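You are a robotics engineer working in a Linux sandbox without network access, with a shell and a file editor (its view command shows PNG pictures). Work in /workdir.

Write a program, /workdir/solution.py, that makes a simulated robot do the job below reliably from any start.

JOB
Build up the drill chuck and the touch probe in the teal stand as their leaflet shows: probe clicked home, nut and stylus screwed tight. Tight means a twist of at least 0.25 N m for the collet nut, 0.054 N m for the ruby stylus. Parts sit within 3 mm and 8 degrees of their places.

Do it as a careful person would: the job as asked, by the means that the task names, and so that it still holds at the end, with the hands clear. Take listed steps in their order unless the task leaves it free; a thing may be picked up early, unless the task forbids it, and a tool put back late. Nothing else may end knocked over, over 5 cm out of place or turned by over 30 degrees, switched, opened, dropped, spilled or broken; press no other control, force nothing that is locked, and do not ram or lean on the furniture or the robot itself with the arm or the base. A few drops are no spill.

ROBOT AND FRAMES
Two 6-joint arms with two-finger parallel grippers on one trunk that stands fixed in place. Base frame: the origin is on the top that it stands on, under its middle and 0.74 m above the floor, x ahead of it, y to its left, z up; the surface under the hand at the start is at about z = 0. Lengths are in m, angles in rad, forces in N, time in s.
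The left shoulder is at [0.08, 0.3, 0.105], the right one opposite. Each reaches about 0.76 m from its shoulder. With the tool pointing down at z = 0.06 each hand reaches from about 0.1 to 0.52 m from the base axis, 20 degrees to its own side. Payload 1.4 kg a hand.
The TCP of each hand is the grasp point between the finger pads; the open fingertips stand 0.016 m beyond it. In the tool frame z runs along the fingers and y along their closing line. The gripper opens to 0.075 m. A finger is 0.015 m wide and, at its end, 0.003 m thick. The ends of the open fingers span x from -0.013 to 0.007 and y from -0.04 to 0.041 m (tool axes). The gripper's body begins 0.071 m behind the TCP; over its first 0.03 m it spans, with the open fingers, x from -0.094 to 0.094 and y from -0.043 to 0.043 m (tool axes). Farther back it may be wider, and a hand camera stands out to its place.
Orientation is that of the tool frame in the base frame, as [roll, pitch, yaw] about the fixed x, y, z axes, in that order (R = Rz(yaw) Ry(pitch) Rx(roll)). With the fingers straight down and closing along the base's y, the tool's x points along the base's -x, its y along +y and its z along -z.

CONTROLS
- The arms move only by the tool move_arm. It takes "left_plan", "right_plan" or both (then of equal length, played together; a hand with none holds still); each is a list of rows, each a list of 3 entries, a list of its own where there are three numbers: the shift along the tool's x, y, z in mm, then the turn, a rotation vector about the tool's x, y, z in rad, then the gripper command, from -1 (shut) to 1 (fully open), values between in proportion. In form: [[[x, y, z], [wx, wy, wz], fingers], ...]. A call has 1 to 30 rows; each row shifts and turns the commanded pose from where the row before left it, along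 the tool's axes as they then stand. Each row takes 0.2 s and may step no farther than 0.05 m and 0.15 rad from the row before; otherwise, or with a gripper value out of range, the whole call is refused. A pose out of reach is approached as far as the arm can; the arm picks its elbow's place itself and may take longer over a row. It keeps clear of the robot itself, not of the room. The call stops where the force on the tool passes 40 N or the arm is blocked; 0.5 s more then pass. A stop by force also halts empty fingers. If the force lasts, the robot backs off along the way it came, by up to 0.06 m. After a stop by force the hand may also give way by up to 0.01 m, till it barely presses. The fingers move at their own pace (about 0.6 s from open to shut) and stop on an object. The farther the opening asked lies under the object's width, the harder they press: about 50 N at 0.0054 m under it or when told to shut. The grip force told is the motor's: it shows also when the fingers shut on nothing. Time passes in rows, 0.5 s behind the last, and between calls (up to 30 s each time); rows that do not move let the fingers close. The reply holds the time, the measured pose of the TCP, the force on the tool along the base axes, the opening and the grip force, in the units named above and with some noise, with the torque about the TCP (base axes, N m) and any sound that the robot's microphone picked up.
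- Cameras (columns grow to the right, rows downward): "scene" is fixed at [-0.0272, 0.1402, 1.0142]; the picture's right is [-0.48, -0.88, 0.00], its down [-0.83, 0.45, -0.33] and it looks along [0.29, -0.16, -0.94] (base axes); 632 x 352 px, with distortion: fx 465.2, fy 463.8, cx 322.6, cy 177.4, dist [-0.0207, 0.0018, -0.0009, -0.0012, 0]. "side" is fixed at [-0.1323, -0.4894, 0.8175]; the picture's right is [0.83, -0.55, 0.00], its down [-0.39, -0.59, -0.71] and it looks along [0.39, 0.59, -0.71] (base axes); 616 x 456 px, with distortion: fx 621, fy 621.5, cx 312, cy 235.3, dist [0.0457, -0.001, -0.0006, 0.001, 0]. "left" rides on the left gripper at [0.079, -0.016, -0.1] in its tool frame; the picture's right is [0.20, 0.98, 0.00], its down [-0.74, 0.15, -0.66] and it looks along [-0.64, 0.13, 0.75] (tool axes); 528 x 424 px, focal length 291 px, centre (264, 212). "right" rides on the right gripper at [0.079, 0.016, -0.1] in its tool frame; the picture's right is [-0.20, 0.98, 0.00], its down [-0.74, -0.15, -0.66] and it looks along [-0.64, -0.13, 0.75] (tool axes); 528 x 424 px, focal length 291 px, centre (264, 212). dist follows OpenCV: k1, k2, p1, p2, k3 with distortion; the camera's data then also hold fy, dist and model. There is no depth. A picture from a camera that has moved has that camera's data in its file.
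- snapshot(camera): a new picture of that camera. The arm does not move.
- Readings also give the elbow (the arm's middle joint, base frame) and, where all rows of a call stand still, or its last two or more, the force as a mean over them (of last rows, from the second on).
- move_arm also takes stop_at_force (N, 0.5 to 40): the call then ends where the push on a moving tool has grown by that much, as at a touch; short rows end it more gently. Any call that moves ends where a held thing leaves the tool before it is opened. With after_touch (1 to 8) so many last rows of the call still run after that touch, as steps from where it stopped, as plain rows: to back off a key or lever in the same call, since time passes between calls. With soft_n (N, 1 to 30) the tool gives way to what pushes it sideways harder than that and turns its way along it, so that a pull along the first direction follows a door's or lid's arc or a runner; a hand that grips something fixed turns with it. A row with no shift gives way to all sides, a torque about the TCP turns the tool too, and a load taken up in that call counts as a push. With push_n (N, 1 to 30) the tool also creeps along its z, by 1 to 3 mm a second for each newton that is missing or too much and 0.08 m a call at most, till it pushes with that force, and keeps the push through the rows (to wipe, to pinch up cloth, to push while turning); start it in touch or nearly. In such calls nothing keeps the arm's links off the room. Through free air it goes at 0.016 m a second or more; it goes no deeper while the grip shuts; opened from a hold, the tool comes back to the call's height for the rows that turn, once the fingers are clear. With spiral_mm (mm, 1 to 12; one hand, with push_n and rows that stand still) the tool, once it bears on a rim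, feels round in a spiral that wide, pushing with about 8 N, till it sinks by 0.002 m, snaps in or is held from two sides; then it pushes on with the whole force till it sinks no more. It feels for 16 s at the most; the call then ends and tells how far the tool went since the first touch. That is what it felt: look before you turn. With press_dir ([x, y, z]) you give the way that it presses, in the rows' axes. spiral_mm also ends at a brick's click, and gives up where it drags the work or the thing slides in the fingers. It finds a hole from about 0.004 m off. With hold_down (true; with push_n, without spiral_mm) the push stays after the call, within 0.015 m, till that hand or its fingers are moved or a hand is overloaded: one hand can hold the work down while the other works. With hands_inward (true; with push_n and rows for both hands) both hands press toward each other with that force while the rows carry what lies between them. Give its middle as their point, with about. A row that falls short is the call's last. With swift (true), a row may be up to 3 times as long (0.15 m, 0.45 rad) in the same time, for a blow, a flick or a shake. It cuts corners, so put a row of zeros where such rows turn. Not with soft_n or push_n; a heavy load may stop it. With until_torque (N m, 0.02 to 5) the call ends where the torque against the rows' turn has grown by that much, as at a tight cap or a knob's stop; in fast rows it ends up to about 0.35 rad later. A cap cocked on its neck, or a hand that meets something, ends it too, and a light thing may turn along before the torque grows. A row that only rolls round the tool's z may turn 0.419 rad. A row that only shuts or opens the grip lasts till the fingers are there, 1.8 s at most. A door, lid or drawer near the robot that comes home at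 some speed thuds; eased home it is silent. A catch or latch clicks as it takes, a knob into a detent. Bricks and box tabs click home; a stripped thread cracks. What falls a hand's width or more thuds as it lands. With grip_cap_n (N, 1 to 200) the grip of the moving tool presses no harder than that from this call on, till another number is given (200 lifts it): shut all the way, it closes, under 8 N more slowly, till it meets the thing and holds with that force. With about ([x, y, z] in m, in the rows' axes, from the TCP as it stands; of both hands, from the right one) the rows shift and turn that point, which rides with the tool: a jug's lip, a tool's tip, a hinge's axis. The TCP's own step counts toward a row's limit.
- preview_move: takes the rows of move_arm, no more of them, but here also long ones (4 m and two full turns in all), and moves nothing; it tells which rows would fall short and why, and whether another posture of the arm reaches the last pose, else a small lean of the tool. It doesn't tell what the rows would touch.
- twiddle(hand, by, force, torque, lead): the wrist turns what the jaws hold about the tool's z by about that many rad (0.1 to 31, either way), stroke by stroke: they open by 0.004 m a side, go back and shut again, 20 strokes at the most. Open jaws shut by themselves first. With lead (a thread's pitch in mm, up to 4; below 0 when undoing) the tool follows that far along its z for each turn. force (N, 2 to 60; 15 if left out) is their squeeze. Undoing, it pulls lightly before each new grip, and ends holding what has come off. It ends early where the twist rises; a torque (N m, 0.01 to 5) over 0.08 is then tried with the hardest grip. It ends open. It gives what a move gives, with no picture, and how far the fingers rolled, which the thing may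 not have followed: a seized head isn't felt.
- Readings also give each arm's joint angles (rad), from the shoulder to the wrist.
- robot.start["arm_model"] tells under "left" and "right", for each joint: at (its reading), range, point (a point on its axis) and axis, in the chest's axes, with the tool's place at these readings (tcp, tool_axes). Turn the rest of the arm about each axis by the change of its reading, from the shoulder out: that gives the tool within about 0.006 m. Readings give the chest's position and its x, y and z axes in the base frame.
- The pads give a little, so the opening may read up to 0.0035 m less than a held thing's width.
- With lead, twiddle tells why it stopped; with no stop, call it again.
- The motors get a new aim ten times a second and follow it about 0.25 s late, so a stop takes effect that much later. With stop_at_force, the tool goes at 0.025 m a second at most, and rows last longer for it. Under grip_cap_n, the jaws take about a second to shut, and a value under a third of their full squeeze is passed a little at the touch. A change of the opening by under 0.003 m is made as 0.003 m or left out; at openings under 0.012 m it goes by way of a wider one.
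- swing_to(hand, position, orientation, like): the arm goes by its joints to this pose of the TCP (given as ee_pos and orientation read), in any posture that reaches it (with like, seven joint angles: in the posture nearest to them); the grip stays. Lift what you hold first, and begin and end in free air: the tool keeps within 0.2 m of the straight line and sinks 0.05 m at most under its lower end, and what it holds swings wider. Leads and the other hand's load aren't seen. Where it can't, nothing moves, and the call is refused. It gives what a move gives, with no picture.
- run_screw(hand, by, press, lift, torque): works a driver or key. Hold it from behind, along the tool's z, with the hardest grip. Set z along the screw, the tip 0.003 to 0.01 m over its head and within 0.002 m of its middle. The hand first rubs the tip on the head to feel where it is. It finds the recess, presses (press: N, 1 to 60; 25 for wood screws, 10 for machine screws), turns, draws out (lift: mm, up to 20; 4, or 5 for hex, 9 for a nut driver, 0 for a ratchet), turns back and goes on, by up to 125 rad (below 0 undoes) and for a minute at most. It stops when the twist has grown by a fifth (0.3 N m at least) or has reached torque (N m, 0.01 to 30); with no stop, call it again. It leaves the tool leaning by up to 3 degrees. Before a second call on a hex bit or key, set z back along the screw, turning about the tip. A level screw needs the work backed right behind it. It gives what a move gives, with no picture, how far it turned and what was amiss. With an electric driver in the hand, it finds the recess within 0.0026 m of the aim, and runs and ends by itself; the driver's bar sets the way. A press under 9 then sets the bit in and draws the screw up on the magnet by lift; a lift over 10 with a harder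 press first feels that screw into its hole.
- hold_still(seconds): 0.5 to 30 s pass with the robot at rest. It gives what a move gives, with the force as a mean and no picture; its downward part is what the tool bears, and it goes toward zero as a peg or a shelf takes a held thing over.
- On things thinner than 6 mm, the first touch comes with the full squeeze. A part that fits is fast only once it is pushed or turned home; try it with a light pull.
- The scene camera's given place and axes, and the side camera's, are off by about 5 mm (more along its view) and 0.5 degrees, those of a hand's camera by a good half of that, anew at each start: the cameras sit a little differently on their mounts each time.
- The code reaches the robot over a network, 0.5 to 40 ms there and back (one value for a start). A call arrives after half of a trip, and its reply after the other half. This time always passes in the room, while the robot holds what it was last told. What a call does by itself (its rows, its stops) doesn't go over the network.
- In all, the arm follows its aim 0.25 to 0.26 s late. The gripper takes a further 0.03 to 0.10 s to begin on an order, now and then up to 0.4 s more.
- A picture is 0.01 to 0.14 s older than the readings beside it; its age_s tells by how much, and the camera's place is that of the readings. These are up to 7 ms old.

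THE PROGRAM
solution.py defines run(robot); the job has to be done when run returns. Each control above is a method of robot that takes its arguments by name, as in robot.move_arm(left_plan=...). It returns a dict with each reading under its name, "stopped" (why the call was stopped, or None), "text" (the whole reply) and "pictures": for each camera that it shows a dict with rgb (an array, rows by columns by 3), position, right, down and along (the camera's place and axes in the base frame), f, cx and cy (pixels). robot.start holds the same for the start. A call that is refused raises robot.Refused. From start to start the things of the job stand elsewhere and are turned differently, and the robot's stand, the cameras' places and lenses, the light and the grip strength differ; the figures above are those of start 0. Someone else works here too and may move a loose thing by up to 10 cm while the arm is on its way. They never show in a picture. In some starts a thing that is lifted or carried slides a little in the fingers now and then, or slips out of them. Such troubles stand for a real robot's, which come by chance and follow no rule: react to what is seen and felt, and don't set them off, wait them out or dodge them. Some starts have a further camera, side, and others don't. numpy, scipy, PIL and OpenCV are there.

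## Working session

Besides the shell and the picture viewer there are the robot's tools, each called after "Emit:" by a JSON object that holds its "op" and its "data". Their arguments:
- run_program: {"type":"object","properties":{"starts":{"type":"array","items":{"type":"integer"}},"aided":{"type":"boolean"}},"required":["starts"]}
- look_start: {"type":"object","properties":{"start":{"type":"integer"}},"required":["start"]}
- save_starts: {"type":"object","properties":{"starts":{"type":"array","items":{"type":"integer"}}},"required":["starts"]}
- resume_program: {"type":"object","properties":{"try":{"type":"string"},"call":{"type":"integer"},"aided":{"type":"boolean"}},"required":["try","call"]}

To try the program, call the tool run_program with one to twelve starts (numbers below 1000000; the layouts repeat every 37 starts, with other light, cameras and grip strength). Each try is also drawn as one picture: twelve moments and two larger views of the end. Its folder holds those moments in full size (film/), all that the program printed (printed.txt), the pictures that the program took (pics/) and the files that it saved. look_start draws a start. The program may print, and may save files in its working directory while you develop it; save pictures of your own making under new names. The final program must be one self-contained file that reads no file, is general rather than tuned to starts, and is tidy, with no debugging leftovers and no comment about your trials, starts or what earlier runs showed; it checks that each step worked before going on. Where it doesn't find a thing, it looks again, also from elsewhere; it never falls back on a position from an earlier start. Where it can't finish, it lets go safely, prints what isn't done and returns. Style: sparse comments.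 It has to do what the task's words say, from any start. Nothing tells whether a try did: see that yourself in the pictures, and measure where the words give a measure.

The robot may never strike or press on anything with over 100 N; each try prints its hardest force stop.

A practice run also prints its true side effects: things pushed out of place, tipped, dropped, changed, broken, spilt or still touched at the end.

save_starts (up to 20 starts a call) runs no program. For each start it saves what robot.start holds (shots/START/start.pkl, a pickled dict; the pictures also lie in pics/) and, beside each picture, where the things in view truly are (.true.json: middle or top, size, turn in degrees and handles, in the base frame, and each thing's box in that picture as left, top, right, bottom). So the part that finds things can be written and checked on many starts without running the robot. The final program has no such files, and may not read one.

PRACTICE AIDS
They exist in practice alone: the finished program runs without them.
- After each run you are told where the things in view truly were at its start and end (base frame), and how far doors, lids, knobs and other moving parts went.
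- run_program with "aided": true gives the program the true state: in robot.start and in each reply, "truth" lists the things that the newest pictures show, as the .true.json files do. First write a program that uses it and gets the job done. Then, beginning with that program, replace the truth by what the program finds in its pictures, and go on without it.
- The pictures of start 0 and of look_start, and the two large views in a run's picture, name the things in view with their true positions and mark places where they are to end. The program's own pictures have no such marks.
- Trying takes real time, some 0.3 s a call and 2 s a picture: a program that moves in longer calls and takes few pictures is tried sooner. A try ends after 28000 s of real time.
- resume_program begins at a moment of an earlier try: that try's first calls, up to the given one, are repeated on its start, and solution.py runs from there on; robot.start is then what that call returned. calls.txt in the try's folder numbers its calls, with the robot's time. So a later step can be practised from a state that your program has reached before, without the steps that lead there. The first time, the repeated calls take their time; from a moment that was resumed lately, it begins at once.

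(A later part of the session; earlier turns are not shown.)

```bash
cd /workdir && ls src dev && wc -l src/*.py && cat src/a_geom.py src/b_model.py
```

```text
dev:
D.pkl
D2.pkl
D3.pkl
G.pkl
G2.pkl
armfit.py
armfit2.py
body.py
body2.py
body3.py
body4.py
body5.py
body6.py
closeups.py
cmd.py
cmd2.py
crop.py
dead.py
det.py
e1.py
e2.py
e3.py
exp_head.py
geo_fix.py
geo_fix2.py
geo_parts.py
h.py
harness.py
kin.py
kin0.py
kinlib.py
lay.py
layouts.pkl
leaf.py
lg.py
lib.py
m.py
mkD.py
mont.py
o1.py
o2.py
o3.py
ortho0.py
recal.py
resid.py
resid2.py
resid3.py
resid4.py
resid5.py
resid6.py
resid7.py
resid8.py
scenefit.py
shape.py
shape2.py
stops.py
sub.py
t1.py
t10.py
t11.py
t12.py
t13.py
t14.py
t15.py
t16.py
t2.py
t3.py
t4.py
t5.py
t6.py
t7.py
t8.py
t9.py
two.py
vis0.py
w.py
x0.py
x1.py
x2.py
x3.py
x4.py
x5.py

src:
a_geom.py
b_model.py
c_view.py
d_arm.py
e_cell.py
f_survey.py
g_find.py
h_grasp.py
i_handle.py
j_build.py
k_job.py
  175 src/a_geom.py
  195 src/b_model.py
  174 src/c_view.py
  197 src/d_arm.py
  253 src/e_cell.py
  111 src/f_survey.py
  207 src/g_find.py
  182 src/h_grasp.py
  148 src/i_handle.py
  263 src/j_build.py
   87 src/k_job.py
 1992 total
"""Builds up the drill chuck and the touch probe in the teal stand.

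Everything is reckoned in the frame of the teal stand (origin under its middle, DRILL socket at +y).
The hand cameras measure the stands' edges, which calibrates the arms and places each picture.
"""
import cv2
import numpy as np
from numpy.linalg import inv, norm
from scipy.spatial.transform import Rotation

PI = np.pi
MM = 0.001
X, Y, Z = np.eye(3)


class Trouble(Exception):
    """A step went wrong; looking again and another go may mend it."""


# ---------------------------------------------------------------- geometry

def unit(v):
    return v / np.maximum(norm(v, axis=-1, keepdims=True), 1e-12)


def pose(shift=(0, 0, 0), turn=(0, 0, 0)):
    shift, turn = np.broadcast_arrays(np.asarray(shift, float), np.asarray(turn, float))
    T = np.zeros(shift.shape[:-1] + (4, 4))
    T[..., :3, :3] = Rotation.from_rotvec(turn.reshape(-1, 3).copy()).as_matrix().reshape(shift.shape + (3,))
    T[..., :3, 3] = shift
    T[..., 3, 3] = 1
    return T


def spin(axis, angle):
    return pose(turn=np.asarray(angle, float)[..., None] * axis)


def frame(origin, z, x=(1, 0.013, 0.007)):
    z = unit(np.asarray(z, float))
    y = unit(np.cross(z, x))
    T = np.zeros(np.broadcast_shapes(np.shape(origin), y.shape)[:-1] + (4, 4))
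    T[..., :3, 0], T[..., :3, 1], T[..., :3, 2], T[..., :3, 3] = np.cross(y, z), y, z, origin
    T[..., 3, 3] = 1
    return T


def carry(T, points):
    return points @ T[..., :3, :3].swapaxes(-1, -2) + T[..., None, :3, 3]


def rotvec(T):
    return Rotation.from_matrix(T[..., :3, :3].reshape(-1, 3, 3)).as_rotvec().reshape(T.shape[:-2] + (3,))


def gap(A, B):
    """Shift and turn, in world axes, that lead from pose A to pose B."""
    return np.concatenate([B[..., :3, 3] - A[..., :3, 3], rotvec(B @ inv(A))], -1)


def nudge(T, step):
    out = pose(turn=step[..., 3:]) @ T
    out[..., :3, 3] = T[..., :3, 3] + step[..., :3]
    return out


def glide(A, B, n):
    return nudge(A, np.linspace(0, 1, n + 1)[1:, None] * gap(A, B))


def tilt(T):
    return np.arccos(np.clip(T[..., 2, 2], -1, 1))


def ramp(value, low, high):
    return np.clip((value - low) / (high - low), 0, 1)


def grid(*axes):
    return np.stack(np.meshgrid(*axes, indexing="ij"), -1).reshape(-1, len(axes))


# ---------------------------------------------------------------- the arm's build

JOINT_AT = np.array([[0, 0, 0], [20, 0, 0], [0, 0, 264], [245, 0, 60], [0, 0, -74], [0, 0, 0]]) * MM
JOINT_AXIS = np.array([Z, Y, Y, Y, X, Z])
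LOW = np.array([-2.5, -1.5, -1.25, -3.07, -1.5, -2.03])
HIGH = np.array([2.5, 2.02, 1.45, -0.07, 1.5, 2.03])
FLANGE = pose([-0.044, 0, -0.1663], PI * Y)
LINK_MASS = [(1, 1.47, (0, 0, 0.13)), (2, 0.98, (0.12, 0, 0.054)), (3, 0.47, (0, 0, -0.058)), (5, 0.7, (0, 0, -0.07))]
FULL_OPEN = 0.075


def chain(q):
    """Frames of the six links and of the tool, from the shoulder."""
    steps = pose(JOINT_AT, q[..., None] * JOINT_AXIS)
    frames = [steps[..., 0, :, :]]
    for j in range(1, 6):
        frames.append(frames[-1] @ steps[..., j, :, :])
    return frames + [frames[-1] @ FLANGE]


def joints_for(T):
    """Joint angles for tool poses given from the shoulder; NaN where out of reach."""
    H = T @ inv(FLANGE)
    x, y, z = np.moveaxis(H[..., :3, 3], -1, 0)
    heading = np.arctan2(y, x)
    M = spin(Z, -heading) @ H
    pitch = np.arctan2(M[..., 0, 2], M[..., 2, 2])
    u, v = np.hypot(x, y) - 0.02 + 0.074 * np.sin(pitch), z + 0.074 * np.cos(pitch)
    upper, fore = 0.264, np.hypot(0.245, 0.06)
    with np.errstate(invalid="ignore"):
        bend = np.arccos((u * u + v * v - upper ** 2 - fore ** 2) / (2 * upper * fore))
    shoulder = np.arctan2(u, v) - np.arctan2(fore * np.sin(bend), upper + fore * np.cos(bend))
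    elbow = bend + np.arctan2(0.06, 0.245) - PI / 2
    return np.stack([heading, shoulder, elbow, pitch - shoulder - elbow, -np.arcsin(np.clip(M[..., 1, 2], -1, 1)),
                     np.arctan2(M[..., 1, 0], M[..., 1, 1])], -1)


def jacobian(frames):
    axes = np.stack([F[..., :3, :3] @ axis for F, axis in zip(frames, JOINT_AXIS)], -2)
    levers = np.stack([frames[-1][..., :3, 3] - F[..., :3, 3] for F in frames[:6]], -2)
    return np.concatenate([np.cross(axes, levers), axes], -1).swapaxes(-1, -2)


def nimbleness(q):
    """Near zero where the arm is close to a posture that it can't be steered in."""
    return np.linalg.svd(jacobian(chain(q)), compute_uv=False)[..., -1]


def slack(q):
    return np.nan_to_num(np.minimum(q - LOW, HIGH - q).min(-1), nan=-1)


def weight_torque(frames, weights):
    torque = np.zeros(frames[0].shape[:-2] + (6,))
    for link, mass, centre in weights:
        at = carry(frames[link], np.array([centre]))[..., 0, :]
        for j in range(1, min(link, 5) + 1):
            lever = np.cross(at - frames[j][..., :3, 3], -9.81 * mass * Z)
            torque[..., j] += (lever * (frames[j][..., :3, :3] @ JOINT_AXIS[j])).sum(-1)
    return torque


def beads(a, b, n):
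    return np.linspace(a, b, n) * MM


def finger_balls():
    """Balls (x, y, z, radius) that fill a finger whose pad lies in the plane y = 0."""
    rows = []
    for z, back, front, thick, n in [(14, -4, 5, 4, 4), (10, -9, 5, 5, 4), (5, -14, 5, 7, 4), (-1, -19, 4, 9, 4),
                                     (-8, -24, 4, 11, 4), (-17, -30, 3, 14, 4), (-28, -38, 1, 18, 4),
                                     (-41, -52, -1, 23, 4), (-57, -80, -4, 31, 6)]:
        rows.append(beads([back, thick / 2, z, thick / 2], [front, thick / 2, z, thick / 2], n))
    return np.vstack(rows)


FINGER = finger_balls()
PALM = np.vstack([beads([x, -34, z, 15], [x, 34, z, 15], 5) for x, z in ((-82, -74), (-58, -74), (-34, -77), (-12, -80))]
                 + [beads([-44, 0, -100, 30], [-44, 0, -166, 32], 4), beads([-80, 0, -95, 20], [-80, 0, -105, 20], 1)])
LINK_BALLS = {0: beads([0, 0, -70, 55], [10, 0, 0, 58], 2), 1: beads([0, 0, 50, 42], [0, 0, 264, 52], 6),
              2: beads([20, 0, 55, 48], [245, 0, 60, 42], 7),
              3: np.vstack([beads([60, 0, -74, 42], [45, 0, -25, 38], 2)])}


def hand_balls(opening, side):
    finger = FINGER + [0, opening / 2, 0, 0]
    camera = np.vstack([beads([-10, 0, -120, 9], [66, -15 * side, -114, 9], 7), beads([84, -17 * side, -108, 21], 0, 1)])
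    return np.vstack([finger, finger * [1, -1, 1, 1], PALM, camera])


def moved_balls(T, balls):
    centres = carry(T, balls[:, :3])
    return np.concatenate([centres, np.broadcast_to(balls[:, 3:], centres.shape[:-1] + (1,))], -1)


# ---------------------------------------------------------------- the things

def line(a, b, n):
    """Edge samples: rows of place and direction."""
    a, b = np.array(a, float), np.array(b, float)
    return np.hstack([a + (b - a) * ((np.arange(n) + 0.5) / n)[:, None], np.tile(unit(b - a), (n, 1))])


def circle(x, y, z, r, n):
    a = (np.arange(n) + 0.5) * 2 * PI / n
    return np.column_stack([x + r * np.cos(a), y + r * np.sin(a), z + 0 * a, -np.sin(a), np.cos(a), 0 * a])


def outline(corners, pitch):
    corners = np.array(corners, float)
    return np.vstack([line(a, b, max(3, int(norm(b - a) / pitch))) for a, b in zip(corners, np.roll(corners, -1, 0))])


class Solid:
    """Boxes (low corner, high corner) and upright cones (x, y, z0, z1, r0, r1) at a pose T."""

    def __init__(self, boxes=(), cones=(), T=None, edges=None, dark=False):
        self.dark = dark
        self.boxes = np.reshape(boxes, (-1, 2, 3)) * MM
        self.cones = np.reshape(cones, (-1, 6)) * MM
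        self.T = np.eye(4) if T is None else T
        self.own_edges = None if edges is None else edges * [MM, MM, MM, 1, 1, 1]
        corners = [self.boxes.reshape(-1, 3)]
        for x, y, z0, z1, r0, r1 in self.cones:
            r = max(r0, r1)
            corners.append([[x - r, y - r, z0], [x + r, y + r, z1]])
        corners = np.vstack(corners)
        self.bounds = corners.min(0), corners.max(0)

    def edges(self, eye):
        return self.own_edges

    def distance(self, points, near=0.08):
        p = carry(inv(self.T), points)
        low, high = self.bounds
        out = norm(np.maximum(np.abs(p - (low + high) / 2) - (high - low) / 2, 0), axis=-1)
        close = out < near
        p, best = p[close], np.inf
        for low, high in self.boxes:
            d = np.abs(p - (low + high) / 2) - (high - low) / 2
            best = np.minimum(best, norm(np.maximum(d, 0), axis=-1) + np.minimum(d.max(-1), 0))
        for x, y, z0, z1, r0, r1 in self.cones:
            side = np.hypot(p[:, 0] - x, p[:, 1] - y) - np.interp(p[:, 2], [z0, z1], [r0, r1])
            end = np.maximum(z0 - p[:, 2], p[:, 2] - z1)
            best = np.minimum(best, np.hypot(np.maximum(side, 0), np.maximum(end, 0)) + np.minimum(np.maximum(side, end), 0))
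        out[close] = best
        return out

    def hides(self, points, eye, skin=3e-4):
        back = inv(self.T)
        p = carry(back, points)
        d = carry(back, eye[None]) - p
        d = np.where(np.abs(d) < 1e-9, 1e-9, d)

        def crosses(low, high):
            a, b = (low - p) / d, (high - p) / d
            return np.maximum(np.minimum(a, b).max(1), 0) < np.minimum(np.maximum(a, b).min(1), 1)

        close = crosses(*self.bounds)
        p, d = p[close], d[close]
        hit = np.zeros(len(p), bool)
        for low, high in self.boxes if len(p) else ():
            hit |= crosses(low + skin, high - skin)
        for x, y, z0, z1, r0, r1 in self.cones if len(p) else ():
            a, b = (z0 + skin - p[:, 2]) / d[:, 2], (z1 - skin - p[:, 2]) / d[:, 2]
            t0, t1 = np.maximum(np.minimum(a, b), 0), np.minimum(np.maximum(a, b), 1)
            slope = (r1 - r0) / (z1 - z0)
            u, v, r, dr = p[:, 0] - x, p[:, 1] - y, r0 - skin + slope * (p[:, 2] - z0), slope * d[:, 2]
            A, B, C = d[:, 0] ** 2 + d[:, 1] ** 2 - dr * dr, u * d[:, 0] + v * d[:, 1] - r * dr, u * u + v * v - r * r
            t = np.array([t0, t1, np.clip(-B / np.maximum(A, 1e-12), t0, t1)])
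            hit |= (t0 < t1) & (((A * t + 2 * B) * t + C).min(0) < 0)
        close[close] = hit
        return close


SOCKET_Y, SOCKET_TOP, KEY_HEIGHT = 0.0472, 0.080, 0.010
PLATE = np.array([5.2, -180.8, 90, 55, 19.7])


def make_stands():
    """The teal stand with the grey stand and the plate that are screwed down beside it."""
    edges, boxes, cones = [], [], []

    def block(x, y, dx, dy, z0, z1, pitch=7):
        corners = [(x - dx, y - dy), (x + dx, y - dy), (x + dx, y + dy), (x - dx, y + dy)]
        boxes.append([(*corners[0], z0), (*corners[2], z1)])
        edges.append(outline([(*c, z1) for c in corners], pitch))
        edges.append(outline([(*c, z0) for c in corners], 2 * pitch))
        edges.extend(line((*c, z0), (*c, z1), 8) for c in corners if z1 - z0 > 30)

    def ring(x, y, z0, z1, bore):
        cones.append((x, y, z0, z1, 24, 24))
        edges.extend([circle(x, y, z1, 24, 24), circle(x, y, z0, 24, 24), circle(x, y, z1, bore, 20)])

    block(0, 0, 32, 80, 7, 72)
    block(0, 0, 41.2, 94.5, 0, 7, 9)
    block(10, 175.8, 75, 30.2, 4.5, 71.7)
    block(10, 175.8, 88, 36, 0, 4.5, 11)
    block(*PLATE[:4], 0, PLATE[4])
    for k in (-1, 1):
        y = k * SOCKET_Y / MM
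        ring(0, y, 72, 80, 16)
        ring(10 + k * 42.2, 175.8, 71.7, 78, 16.5)
        boxes.extend([(-8, y + j - 5.5, 79), (8, y + j + 5.5, 90)] for j in (-21.5, 21.5))
        edges.append(outline([(-32, y + a, 44.3 + b) for a, b in ((-22.2, -8.4), (22.2, -8.4), (22.2, 8.4), (-22.2, 8.4))], 6))
    edges.extend([circle(-58, -150.7, PLATE[4], 11.4, 12), circle(66.5, -180.8, PLATE[4], 10.5, 12)])
    return Solid(boxes, cones, edges=np.vstack(edges))


STEEL, DARK, BLUE, GOLD, RUBY = range(5)
HOLDER = [(-68.4, 3, STEEL), (-66.5, 4.7, STEEL), (-62.4, 4.7, STEEL), (-61, 3, STEEL), (-48.3, 3, STEEL), (-48.3, 8.7, STEEL),
          (0, 15.9, DARK), (0, 23, DARK), (7.3, 23, DARK), (11, 19.3, DARK), (15, 23, DARK), (20, 23, DARK)]
# Turned profiles as (z, radius, material up to the next point), the bore at the top, the mass, and the tilts it can rest at.
PROFILES = {
    "shank": (HOLDER + [(20, 20, BLUE), (36, 20, BLUE)], 10, 0.45, (76, 84, 91, 180)),
    "probe": ([(-12, 10, STEEL), (0, 10, STEEL), (0, 20, STEEL), (8.5, 20, DARK), (18, 20, BLUE), (34.5, 20, BLUE),
               (45, 10.8, BLUE)], 3, 0.2, (90, 0, 180)),
    "chuck": (HOLDER + [(20, 15.5, STEEL), (37, 15.5, STEEL), (50, 15.8, STEEL)], 12.3, 0.48, (76, 84, 91, 180)),
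    "nut": ([(0, 20.5, DARK), (16.3, 20.5, DARK), (23, 17, DARK)], 8.2, 0.15, (0, 90, 180)),
    "collet": ([(0, 9, GOLD), (25, 12.2, GOLD), (32, 12.2, GOLD)], 6.5, 0.05, (0, 84, 180)),
    "drill": ([(0, 6, STEEL), (50, 6, DARK), (92, 6, DARK), (96, 0.5, DARK)], 0, 0.05, (90,)),
    "stylus": ([(-6, 2, STEEL), (0, 2, STEEL), (0, 7, STEEL), (12, 7, STEEL), (12, 2, STEEL), (51.5, 2, RUBY),
                (53, 3.5, RUBY), (55, 4, RUBY), (57, 3.5, RUBY), (59, 1, RUBY)], 0, 0.01, (93,)),
}
MARK_AT = {"shank": 0.028, "probe": 0.026, "chuck": 0.01, "nut": 0.011, "collet": 0.016, "drill": 0.07, "stylus": 0.055}
ORDER = "chuck", "shank", "collet", "drill", "nut", "probe", "stylus"
PUT_TILTS = {"shank": [86], "probe": [90], "chuck": [89], "nut": [0, 90], "collet": [0, 84], "drill": [90], "stylus": [93]}
PLATE_HOLES = {"drill": (-0.058, -0.2105, 0.004), "stylus": (0.004, -0.2105, 0.0197)}


class Part(Solid):
    def __init__(self, name):
        rows, bore, self.mass, rests = PROFILES[name]
        super().__init__(cones=[(0, 0, a[0], b[0], a[1], b[1]) for a, b in zip(rows, rows[1:]) if b[0] > a[0]], dark=True)
        self.name, self.bore, self.rests = name, bore * MM, np.radians(rests)
        self.put_tilts = np.radians(PUT_TILTS[name])
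        self.z, self.r = np.array(rows)[:, :2].T * MM
        self.material = np.array(rows)[:, 2].astype(int)
        self.middle, self.mark = (self.z[0] + self.z[-1]) / 2, MARK_AT[name]
        z = np.linspace(self.z[0], self.z[-1], 100)[1:-1]
        self.centre = np.array([np.average(z, weights=self.radius(z) ** 2) * Z])
        self.balls = np.vstack([[(0, 0, z, r) for z, r in zip(np.linspace(z0, z1, n), np.linspace(r0, r1, n))]
                                for _, _, z0, z1, r0, r1 in self.cones for n in [int((z1 - z0) / 0.008) + 2]])
        self.own = self.material_at(np.array([[1, 0, self.mark]]))[0]
        self.spots, self.spot_material, self.area = map(np.array, zip(*map(self.aspect, np.linspace(0, PI, 13))))
        self.T, self.turned = None, 0.0

    def radius(self, z):
        return np.interp(z, self.z + 1e-9 * np.arange(len(self.z)), self.r, left=-1, right=-1)

    def aspect(self, angle):
        """Spots on the part as seen from this angle off its axis (every third lies just beside it), their materials, the area."""
        size = np.hypot(self.z[-1] - self.middle, self.r.max()) + 0.006
        across = np.linspace(-1, 1, 61)
        rays = grid(size * across, (self.r.max() + 0.006) * across[::2], size * across[::-1])
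        rays = (carry(spin(Y, angle), rays) + self.middle * Z).reshape(-1, len(across), 3)
        inside = np.hypot(rays[..., 0], rays[..., 1]) < self.radius(rays[..., 2])
        hit, depth = inside.any(1), self.distance(rays)
        beside = np.abs(depth.min(1) - 0.004) < 0.0015
        on, off, share = rays[hit, inside[hit].argmax(1)], rays[beside, depth[beside].argmin(1)], np.arange(48) * 0.618034 % 1
        weights = np.cumsum(np.bincount(self.material_at(on))[self.material_at(on)] ** -0.7)
        spots = on[np.searchsorted(weights, share * weights[-1])]
        spots[::3] = off[(share[::3] * len(off)).astype(int)]
        return spots, self.material_at(spots), hit.mean()

    def material_at(self, points):
        material = self.material[np.searchsorted(self.z, points[:, 2]).clip(1, len(self.z) - 1) - 1]
        return np.where(norm(points[:, :2], axis=1) < self.bore * (points[:, 2] > self.z[-1] - 0.004), DARK, material)

    def at_rest(self, x, y, heading, lean):
        """Poses with the most telling spot over (x, y) and the lowest point on the bench or the plate."""
        T = spin(Z, heading) @ spin(Y, lean)
        lean = np.asarray(lean)[..., None]
        on_plate = (np.abs(x / MM - PLATE[0]) < PLATE[2]) & (np.abs(y / MM - PLATE[1]) < PLATE[3])
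        T[..., 0, 3], T[..., 1, 3] = x - self.mark * T[..., 0, 2], y - self.mark * T[..., 1, 2]
        T[..., 2, 3] = (self.r * np.abs(np.sin(lean)) - self.z * np.cos(lean)).max(-1) + on_plate * PLATE[4] * MM
        return T

    def edges(self, eye):
        """Creases, and the outline as seen from eye (in the part's frame)."""
        rings = [(z, r) for z, r in zip(self.z, self.r) if r > 0.005] + [(self.z[-1], self.bore)] * (self.bore > 0)
        edges = [circle(0, 0, z, r, int(12 + r / 0.0012)) for z, r in rings]
        for _, _, z0, z1, r0, r1 in self.cones:
            c = (r0 + (r1 - r0) * (eye[2] - z0) / (z1 - z0)) / max(np.hypot(eye[0], eye[1]), 1e-6)
            for a in np.arctan2(eye[1], eye[0]) + np.arccos(c) * np.array([-1, 1]) if abs(c) < 1 else ():
                way = np.array([np.cos(a), np.sin(a), 0])
                edges.append(line(r0 * way + z0 * Z, r1 * way + z1 * Z, int((z1 - z0) / 0.0025) + 1))
        return np.vstack(edges)
```

```bash
cd /workdir && cat src/h_grasp.py src/i_handle.py
```

```text
# ---------------------------------------------------------------- grasps

# A grip: the spot on the part's axis, how far beyond the TCP that lies on the pads, the part's width there,
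# and how much wider the fingers open. The tight ones are for parts that lie awkwardly.
GRIPS = {"chuck": [(10, 4, 46, 12), (37, 5, 31.5, 12)], "shank": [(10, 4, 46, 12)], "probe": [(19, 5, 40, 12)],
         "nut": [(11, 9, 41, 12)], "collet": [(28, 10, 24.4, 12)], "drill": [(68, 4, 12, 12)], "stylus": [(8, 12, 14, 12)]}
TIGHT_GRIPS = {"chuck": [(10, 9, 46, 7), (37, 9, 31.5, 7), (-14, 9, 29.5, 7)],
               "shank": [(10, 9, 46, 7), (18, 9, 46, 6), (28, 9, 40, 7), (-14, 9, 29.5, 7)],
               "probe": [(19, 9, 40, 6), (28, 9, 40, 6), (8, 9, 40, 6)],
               "nut": [(10, 11, 41, 7)], "collet": [(28, 11, 24.4, 6)], "drill": [(60, 12.5, 12, 9)], "stylus": [(6, 12.5, 14, 8)]}
ROLLS = np.radians(np.arange(-180, 180, 10))
LEANS = np.radians([15, 25, 35, 45, 52, 58, 65, 72, 80, 90, 105, 120, 135, 150])
LEANS = np.r_[LEANS, -LEANS]
PAD = np.vstack([beads([np.interp(z, [-21, 2, 9, 16], [-40, -20, -12, -5]), 0, z], [7, 0, z], 14) for z in np.linspace(-21, 16, 26)])


def grip_pose(roll, lean, along, depth):
    """The tool in a part's frame: closing across the axis, and leaning so far from pointing down along it."""
    return spin(Z, roll) @ pose(along * Z) @ spin(Y, PI - lean) @ pose([0.003, 0, -depth])


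def grip_width(part, hold):
    """How wide a part is at the widest spot that the pads cover."""
    spots = carry(hold, PAD)
    return 2 * np.sqrt((part.radius(spots[..., 2]).clip(0) ** 2 - (spots[..., :2] ** 2).sum(-1)).max(-1).clip(0))


def room_at(cell, arm, poses, opening, without=()):
    """The room at these tool poses; less near the end of the arm's range."""
    q = arm.solve(poses, roughly=True)
    ok = (slack(q) > 0.02) & (poses[..., 2, 2] < 0.1)
    room = np.full(ok.shape, -1.0)
    if ok.any():
        q[ok] = arm.solve(poses[ok])
        ok &= slack(q) > 0.02
    if ok.any():
        ease = np.minimum((slack(q[ok]) - 0.02) / 10, (nimbleness(q[ok]) - 0.05) / 3)
        room[ok] = np.minimum(cell.clearance(arm, q[ok], opening, without, alone=True), np.where(ease > 0, ease, -1))
    return room


def room_along(cell, arm, poses, opening, without=()):
    """The least room over a series of poses; the first axis runs along the series."""
    room = np.full(poses.shape[1:-2], 1.0)
    for T in poses:
        ok = room > -0.004
        if ok.any():
            room[ok] = np.minimum(room[ok], room_at(cell, arm, T[ok], opening, without))
    return room


def pick_room(cell, arm, part, grips, opening):
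    """Room for taking a part with these grips, and whether to come along the fingers or from above."""
    T = part.T @ grips
    room = room_along(cell, arm, np.array([pose(up * Z) @ T for up in (0, 0.05, 0.025)]), opening, (part,))
    ways = np.full((2, *room.shape), -1.0)
    T, ok = T[room > -0.004], room > -0.004
    for way, at in zip(ways, (lambda d: T @ pose(-d * Z), lambda d: pose(d * Z) @ T)) if len(T) else ():
        way[ok] = room_along(cell, arm, np.array([at(d) for d in (0, 0.015, 0.03, 0.05)]), opening)
    return np.minimum(room, ways.max(0)), ways[1] > ways[0] + 0.001


def spread_out(room, steps):
    """Rates each of ROLLS by its room and by that of its neighbours."""
    return room.clip(-1, 0.004) + 0.02 * sum(np.roll(room.clip(-0.005), k, -1) for k in range(-steps, steps + 1))


class Grasp:
    def __init__(self, arm, grip, lean, roll=0.0, room=0.0, above=False):
        self.arm, self.lean, self.room, self.above = arm, lean, room, above
        self.along, depth, self.width, play = np.array(grip) * MM
        self.opening = self.width + play
        self.hold = grip_pose(roll, lean, self.along, depth)


def grasps(cell, part, grips):
    """For each arm, grip and lean the roomiest way of taking a part where it is."""
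    found = []
    for arm in cell.arms:
        for grip in grips:
            along, depth, width, play = np.array(grip) * MM
            leans = LEANS[grip_width(part, grip_pose(0.0, LEANS, along, depth)) < width + 0.0025]
            room, above = pick_room(cell, arm, part, grip_pose(ROLLS, leans[:, None], along, depth), width + play)
            found += [Grasp(arm, grip, leans[i], ROLLS[j], room[i, j], above[i, j])
                      for i, j in enumerate(spread_out(room, 3).argmax(1)) if room[i, j] > -0.003]
    return found


# For each part: its socket, what takes it, and the height of its foot or flange
# when it meets the mouth, when the fit gets snug, when it may be let go at the earliest and at the latest, and at home.
SEATS = {"chuck": (SOCKET_Y, None, 159, 100, 94, 86, 80), "shank": (-SOCKET_Y, None, 159, 100, 94, 86, 80),
         "collet": (SOCKET_Y, "chuck", 130, 120, 118, 111, 108), "drill": (SOCKET_Y, "collet", 140, 139, 120, 109, 108),
         "nut": (SOCKET_Y, "drill", 204, 130, 132, 126, 121.7), "probe": (-SOCKET_Y, "shank", 128, 127, 125, 116, 116),
         "stylus": (-SOCKET_Y, "probe", 167, 166.5, 165, 162, 161)}
HOVER = 0.012


class Seat:
    def __init__(self, cell, part):
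        self.cell, self.part = cell, part
        self.y, host, *heights = SEATS[part.name]
        self.host = cell.parts.get(host)
        self.mouth, self.snug, self.inside, self.release, self.home = np.array(heights) * MM

    def at(self, height, roll=0.0):
        place = carry(self.host.T, np.array([self.host.z[-1] * Z]))[0, :2] if self.host else (0, self.y)
        return pose([*place, height]) @ spin(Z, roll)

    def holds_part(self):
        T = self.part.T
        return T is not None and norm(T[:2, 3] - self.at(0)[:2, 3]) < 0.005 and tilt(T) < 0.12 and 0.07 < T[2, 3] < self.inside

    def room(self, arm, hold, opening):
        """For each of ROLLS, the room that the arm has while it puts the part in."""
        heights = self.release, self.mouth + HOVER, (self.mouth + self.release) / 2
        return room_along(self.cell, arm, np.array([self.at(z, ROLLS) @ hold for z in heights]), opening, (self.part,))

    def rate(self, grasp):
        """How well a grasp serves for putting the part in; below zero if it doesn't."""
        room = self.room(grasp.arm, grasp.hold, grasp.opening) if abs(grasp.lean) < 1.6 else np.zeros(1)
        if (room > 0.0005).sum() < 3:
            return -1
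        return 0.004 + min(room.max(), 0.003) + 0.0003 * min((room > 0).sum(), 10) - 0.002 * abs(abs(grasp.lean) - 0.6)


def resting_places(cell, part):
    """Free poses to put a part down in, and how well it can be taken to its seat from each."""
    x, y, heading = cell.random.uniform((-0.21, -0.3, -PI), (0.16, 0.34, PI), (3000, 3)).T
    T = part.at_rest(x, y, heading, cell.random.choice(part.put_tilts, len(x)))
    T = T[cell.room_for(moved_balls(T, part.balls), (part,), 1) > 0.025][:300]
    seat, onward = Seat(cell, part), np.zeros(len(T))
    for arm in cell.arms:
        for grasp in (Grasp(arm, GRIPS[part.name][0], lean) for lean in np.radians([35, 45, 52, 58, -35, -45, -58])):
            if (rating := seat.rate(grasp)) > 0:
                room = level_room(cell, part, grasp, T).max(1)
                onward = np.maximum(onward, (room > 0.001) * (rating + room.clip(0, 0.008)))
    return T, onward


def level_room(cell, part, grasp, places):
    """For each place and each of ROLLS, the room for a grasp there whose fingers close about level."""
    hold = inv(grasp.arm.load_pose) if grasp.arm.load else grasp.hold
    T = places[:, None] @ spin(Z, ROLLS) @ hold
    level = (np.abs(T[..., 2, 1]) < 0.2) & (T[..., 2, 2] < 0)
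    room = np.full(level.shape, -1.0)
    room[level] = room_along(cell, grasp.arm, np.array([T[level], pose(0.05 * Z) @ T[level]]), grasp.opening, (part,))
    return room


FINGERTIP = pose([0.001, 0, 0.016])


def shoves(cell, part):
    """Ways of sliding a hemmed-in part into the open with the shut fingertips: rating, arm, first pose, shift."""
    lying, axis = np.sin(tilt(part.T)) > 0.5, part.T[:3, 2]
    angles = np.arctan2(axis[1], axis[0]) + np.radians([0, 12, -12, 25, -25] if lying else [0, 30, 60, 90, 120, 150])
    balls, lengths, found = moved_balls(part.T, part.balls), np.arange(12) * 0.01, []
    for angle in np.r_[angles, angles + PI]:
        way = np.array([np.cos(angle), np.sin(angle), 0])
        space = cell.room_for(balls + lengths[:, None, None] * np.r_[way, 0], (part,), 1)
        gain = np.where(np.minimum.accumulate(space) > min(space[0], 0) - 0.003, space.clip(0, 0.03) - 0.08 * lengths, -1)
        gain[:3] = -1
        if gain.max() < -0.5:
            continue
        end = 0 if (way @ axis if lying else axis[2]) > 0 else -1
        spot, radius, n = carry(part.T, np.array([part.z[end] * Z]))[0], part.r[end], 500
        offsets = cell.random.uniform(-0.4, 0.4, (n, 2)) @ np.array([np.cross(Z, way), Z]) * radius
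        tips = spot - 0.008 * way + (offsets - 0.003 * Z if lying else 0.006 * Z - part.r.max() * way)
        first = frame(tips, cell.random.normal(size=(n, 3)) * 0.4 - Z, cell.random.normal(size=(n, 3))) @ inv(FINGERTIP)
        shift = (lengths[gain.argmax()] + 0.006) * way
        for arm in cell.arms:
            room = room_along(cell, arm, pose(np.array([0, 0.025, 0.05])[:, None, None] * Z) @ first, 0)
            ok = room > 0
            if ok.any():
                onward = np.vstack([np.linspace(shift, 0.2 * shift, 5), shift + 0.04 * Z])
                room[ok] = np.minimum(room[ok], room_along(cell, arm, pose(onward[:, None]) @ first[ok], 0, (part,)))
            if room.max() > 0.0005:
                straight = abs(way @ axis) if lying else 1
                found.append((gain.max() + 3 * min(room.max(), 0.003) + 0.05 * straight, arm, first[room.argmax()], shift))
    return found


# ---------------------------------------------------------------- taking and putting

def back_off(cell, arm):
    """Takes the open hand out from round a part, by the roomiest way."""
    T = arm.tool
    ways = [unit(-T[:3, 2] * a + Z * b) for a, b in ((1, 0), (1, 1), (0, 1), (1, -0.3))]
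    poses = pose(np.array([0.008, 0.016, 0.03, 0.05])[:, None, None] * ways) @ T
    way = ways[room_along(cell, arm, poses, arm.opening).argmax()]
    poses = pose(np.linspace(0.006, 0.05, 7)[:, None] * way) @ T
    poses = poses[np.minimum.accumulate(slack(arm.solve(poses))) > -0.02]
    if len(poses):
        arm.through(poses)


def let_go(cell, arm):
    arm.relax()
    arm.load = None
    arm.grip(arm.grasp.opening)
    back_off(cell, arm)


def check_hold(cell, arm):
    """Sees how the load sits in the fingers now."""
    view, part = cell.look(arm), arm.load
    for size in (1, 2.5):
        part.T = arm.tool @ arm.load_pose
        spread = spread_in(arm.tool, size * np.array([0.002, 0.0005, 0.002]), size * np.array([0.012, 0.06, 0.012]))
        share = refit(cell, part, [view], spread, arm.grasp.along)
        say('  hold', part.name, view.placed, round(share, 2), mm(gap(arm.tool @ arm.load_pose, part.T))); keep(view, 'hold_' + part.name, cell, [part])  #D
        if share > 0.55:
            arm.load_pose = inv(arm.tool) @ part.T
            break
    part.T = arm.tool @ arm.load_pose
    return view


def take(cell, part, grasp):
    """Picks a part up. False if the arm has no way there."""
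    arm = grasp.arm

    def before(distance):
        T = part.T @ grasp.hold
        return pose(distance * Z) @ T if grasp.above else T @ pose(-distance * Z)

    rest(cell, cell.other(arm))
    arm.grip(grasp.opening, grip_cap_n=200)
    if not cell.travel(arm, arm.solve(before(0.05))) or not arm.reaches(before(-0.003)):
        say('  no way to take', part.name, arm.name, mm(grasp.along), np.degrees(grasp.lean).round())  #D
        return False
    view, thought = cell.look(arm), part.T
    share = refit(cell, part, [view], rest_doubt(part.T) / 3)
    say('  take', part.name, arm.name, 'at', mm(grasp.along), 'lean', np.degrees(grasp.lean).round(), 'room', mm(grasp.room), view.placed, round(share, 2), mm(gap(thought, part.T))); keep(view, 'take_' + part.name, cell, [part])  #D
    if share < 0.5:
        raise Trouble(f"the {part.name} isn't where it was")
    arm.grasp = grasp
    for distance, within in ((0.03, 0.002), (0.018, 0.0012), (0.008, 0.0012), (0, 0.001)):
        arm.move(before(distance), 0.04)
        arm.settle(before(distance), within, 3)
        if norm(gap(arm.tool, before(distance))[:3]) > 0.004:
            st(arm, '  held up', before(distance))  #D
            arm.move(before(0.05), 0.04)
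            return False
    st(arm, '  at', before(0))  #D
    arm.grip(0)
    st(arm, '  shut', before(0))  #D
    if not -0.004 < arm.opening - grasp.width < 0.002:
        raise Trouble(f"the fingers missed the {part.name}")
    arm.load, arm.load_pose, arm.bearing = part, inv(grasp.hold), 1.0
    start = arm.tool
    for up in (0.008, 0.02, 0.05):
        arm.move(pose(up * Z) @ start, 0.04)
    check_hold(cell, arm)
    return True


def lower(arm, goal, snug, wary, press=0.004):
    """Lowers the load to a pose or till it bears, steering it above the height snug and going slowly near the heights wary."""
    part, owed = arm.load, 0
    while (left := (height := part.T[2, 3]) - goal[2, 3]) > 0.0007 and owed < press:
        step = min(left + 0.001, np.clip(np.abs(height - np.array(wary)).min() / 2, 0.003, 0.012))
        steered = pose((left - step) * Z) @ goal @ inv(arm.load_pose)
        arm.move(steered if height > snug else pose(-step * Z) @ arm.tool, 0.025)
        owed = max(0, owed + step - (height - part.T[2, 3]) - 0.0002)
        say('     low', mm(part.T[:3, 3] - goal[:3, 3]), mm(part.T[:2, 2]), mm(owed), arm.force)  #D


def rate_places(cell, part, grasp, places, onward):
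    room = level_room(cell, part, grasp, places)
    return np.where(room > 0.0005, room.clip(0, 0.004) + (onward - 0.01 * norm(places[:, :2, 3] - part.T[:2, 3], axis=1))[:, None] + 0.01, -1)


def put_down(cell, arm, places, onward):
    """Lays the load on the bench, in the best of these places. False if the arm gets to none."""
    part = arm.load
    rating = rate_places(cell, part, arm.grasp, places, onward)
    for i in np.argsort(-rating.max(1))[:5]:
        goal = places[i] @ spin(Z, ROLLS[rating[i].argmax()])
        T = goal @ inv(arm.load_pose)
        if rating[i].max() > 0 and cell.travel(arm, arm.solve(pose(0.04 * Z) @ T), 0.7) and arm.reaches(pose(-0.01 * Z) @ T):
            say('  put down', mm(goal[:3, 3]), goal[:3, 2].round(2), mm(onward[i]))  #D
            check_hold(cell, arm)
            lower(arm, pose(-0.006 * Z) @ goal, 0, [goal[2, 3] + 0.004], 0.003)
            arm.relax()
            arm.load = None
            arm.grip(arm.opening + 0.004)
            let_go(cell, arm)
            part.T = goal
            view = cell.look(arm)
            locate(cell, part, [view], goal[:3, 3], 0.07)
            keep(view, 'laid_' + part.name, cell, [part] * (part.T is not None)); check(cell, cell.robot.truth, [part.name])  #D
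            if part.T is None:
                search(cell, part, goal[:3, 3])
            return True
    return False


def fetch(cell, part, whim):
    """Takes a part so that it can go to its seat. Where it lies badly for that, it is first put down in another pose.

    whim shuffles the choice among grasps, so that a second go is not the same as the first.
    """
    seat = Seat(cell, part)

    def ranked(options, rating):
        ratings = [rating(option) for option in options]
        order = np.argsort(-np.array(ratings) - whim * cell.random.random(len(options)))
        return [options[i] for i in order if ratings[i] > -0.5]

    for _ in range(4):
        picks = grasps(cell, part, GRIPS[part.name])
        if not any(grasp.room > 0.0015 for grasp in picks) or part.name in PLATE_HOLES:
            picks += grasps(cell, part, TIGHT_GRIPS[part.name]) if part.name not in PLATE_HOLES or tilt(part.T) > 0.5 else []
        for grasp in ranked([g for g in picks if g.room > 0.0005 and g.along > 0], lambda g: seat.rate(g) + 2 * min(g.room, 0.004))[:4]:
            if take(cell, part, grasp):
                return grasp.arm
        places, onward = resting_places(cell, part)
        picks = ranked(picks, lambda g: min(g.room, 0.004) - 0.05 * abs(g.along - part.centre[0, 2]))[:10]
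        for grasp in ranked(picks, lambda g: 4 * min(g.room, 0.004) - 0.1 * abs(g.along - part.centre[0, 2])
                            + rate_places(cell, part, g, places, onward).max())[:4]:
            if take(cell, part, grasp):
                if not put_down(cell, grasp.arm, places, onward):
                    raise Trouble(f"there is no place to put the {part.name}")
                break
        else:
            break
    raise Trouble(f"the hands can't get at the {part.name}")
```

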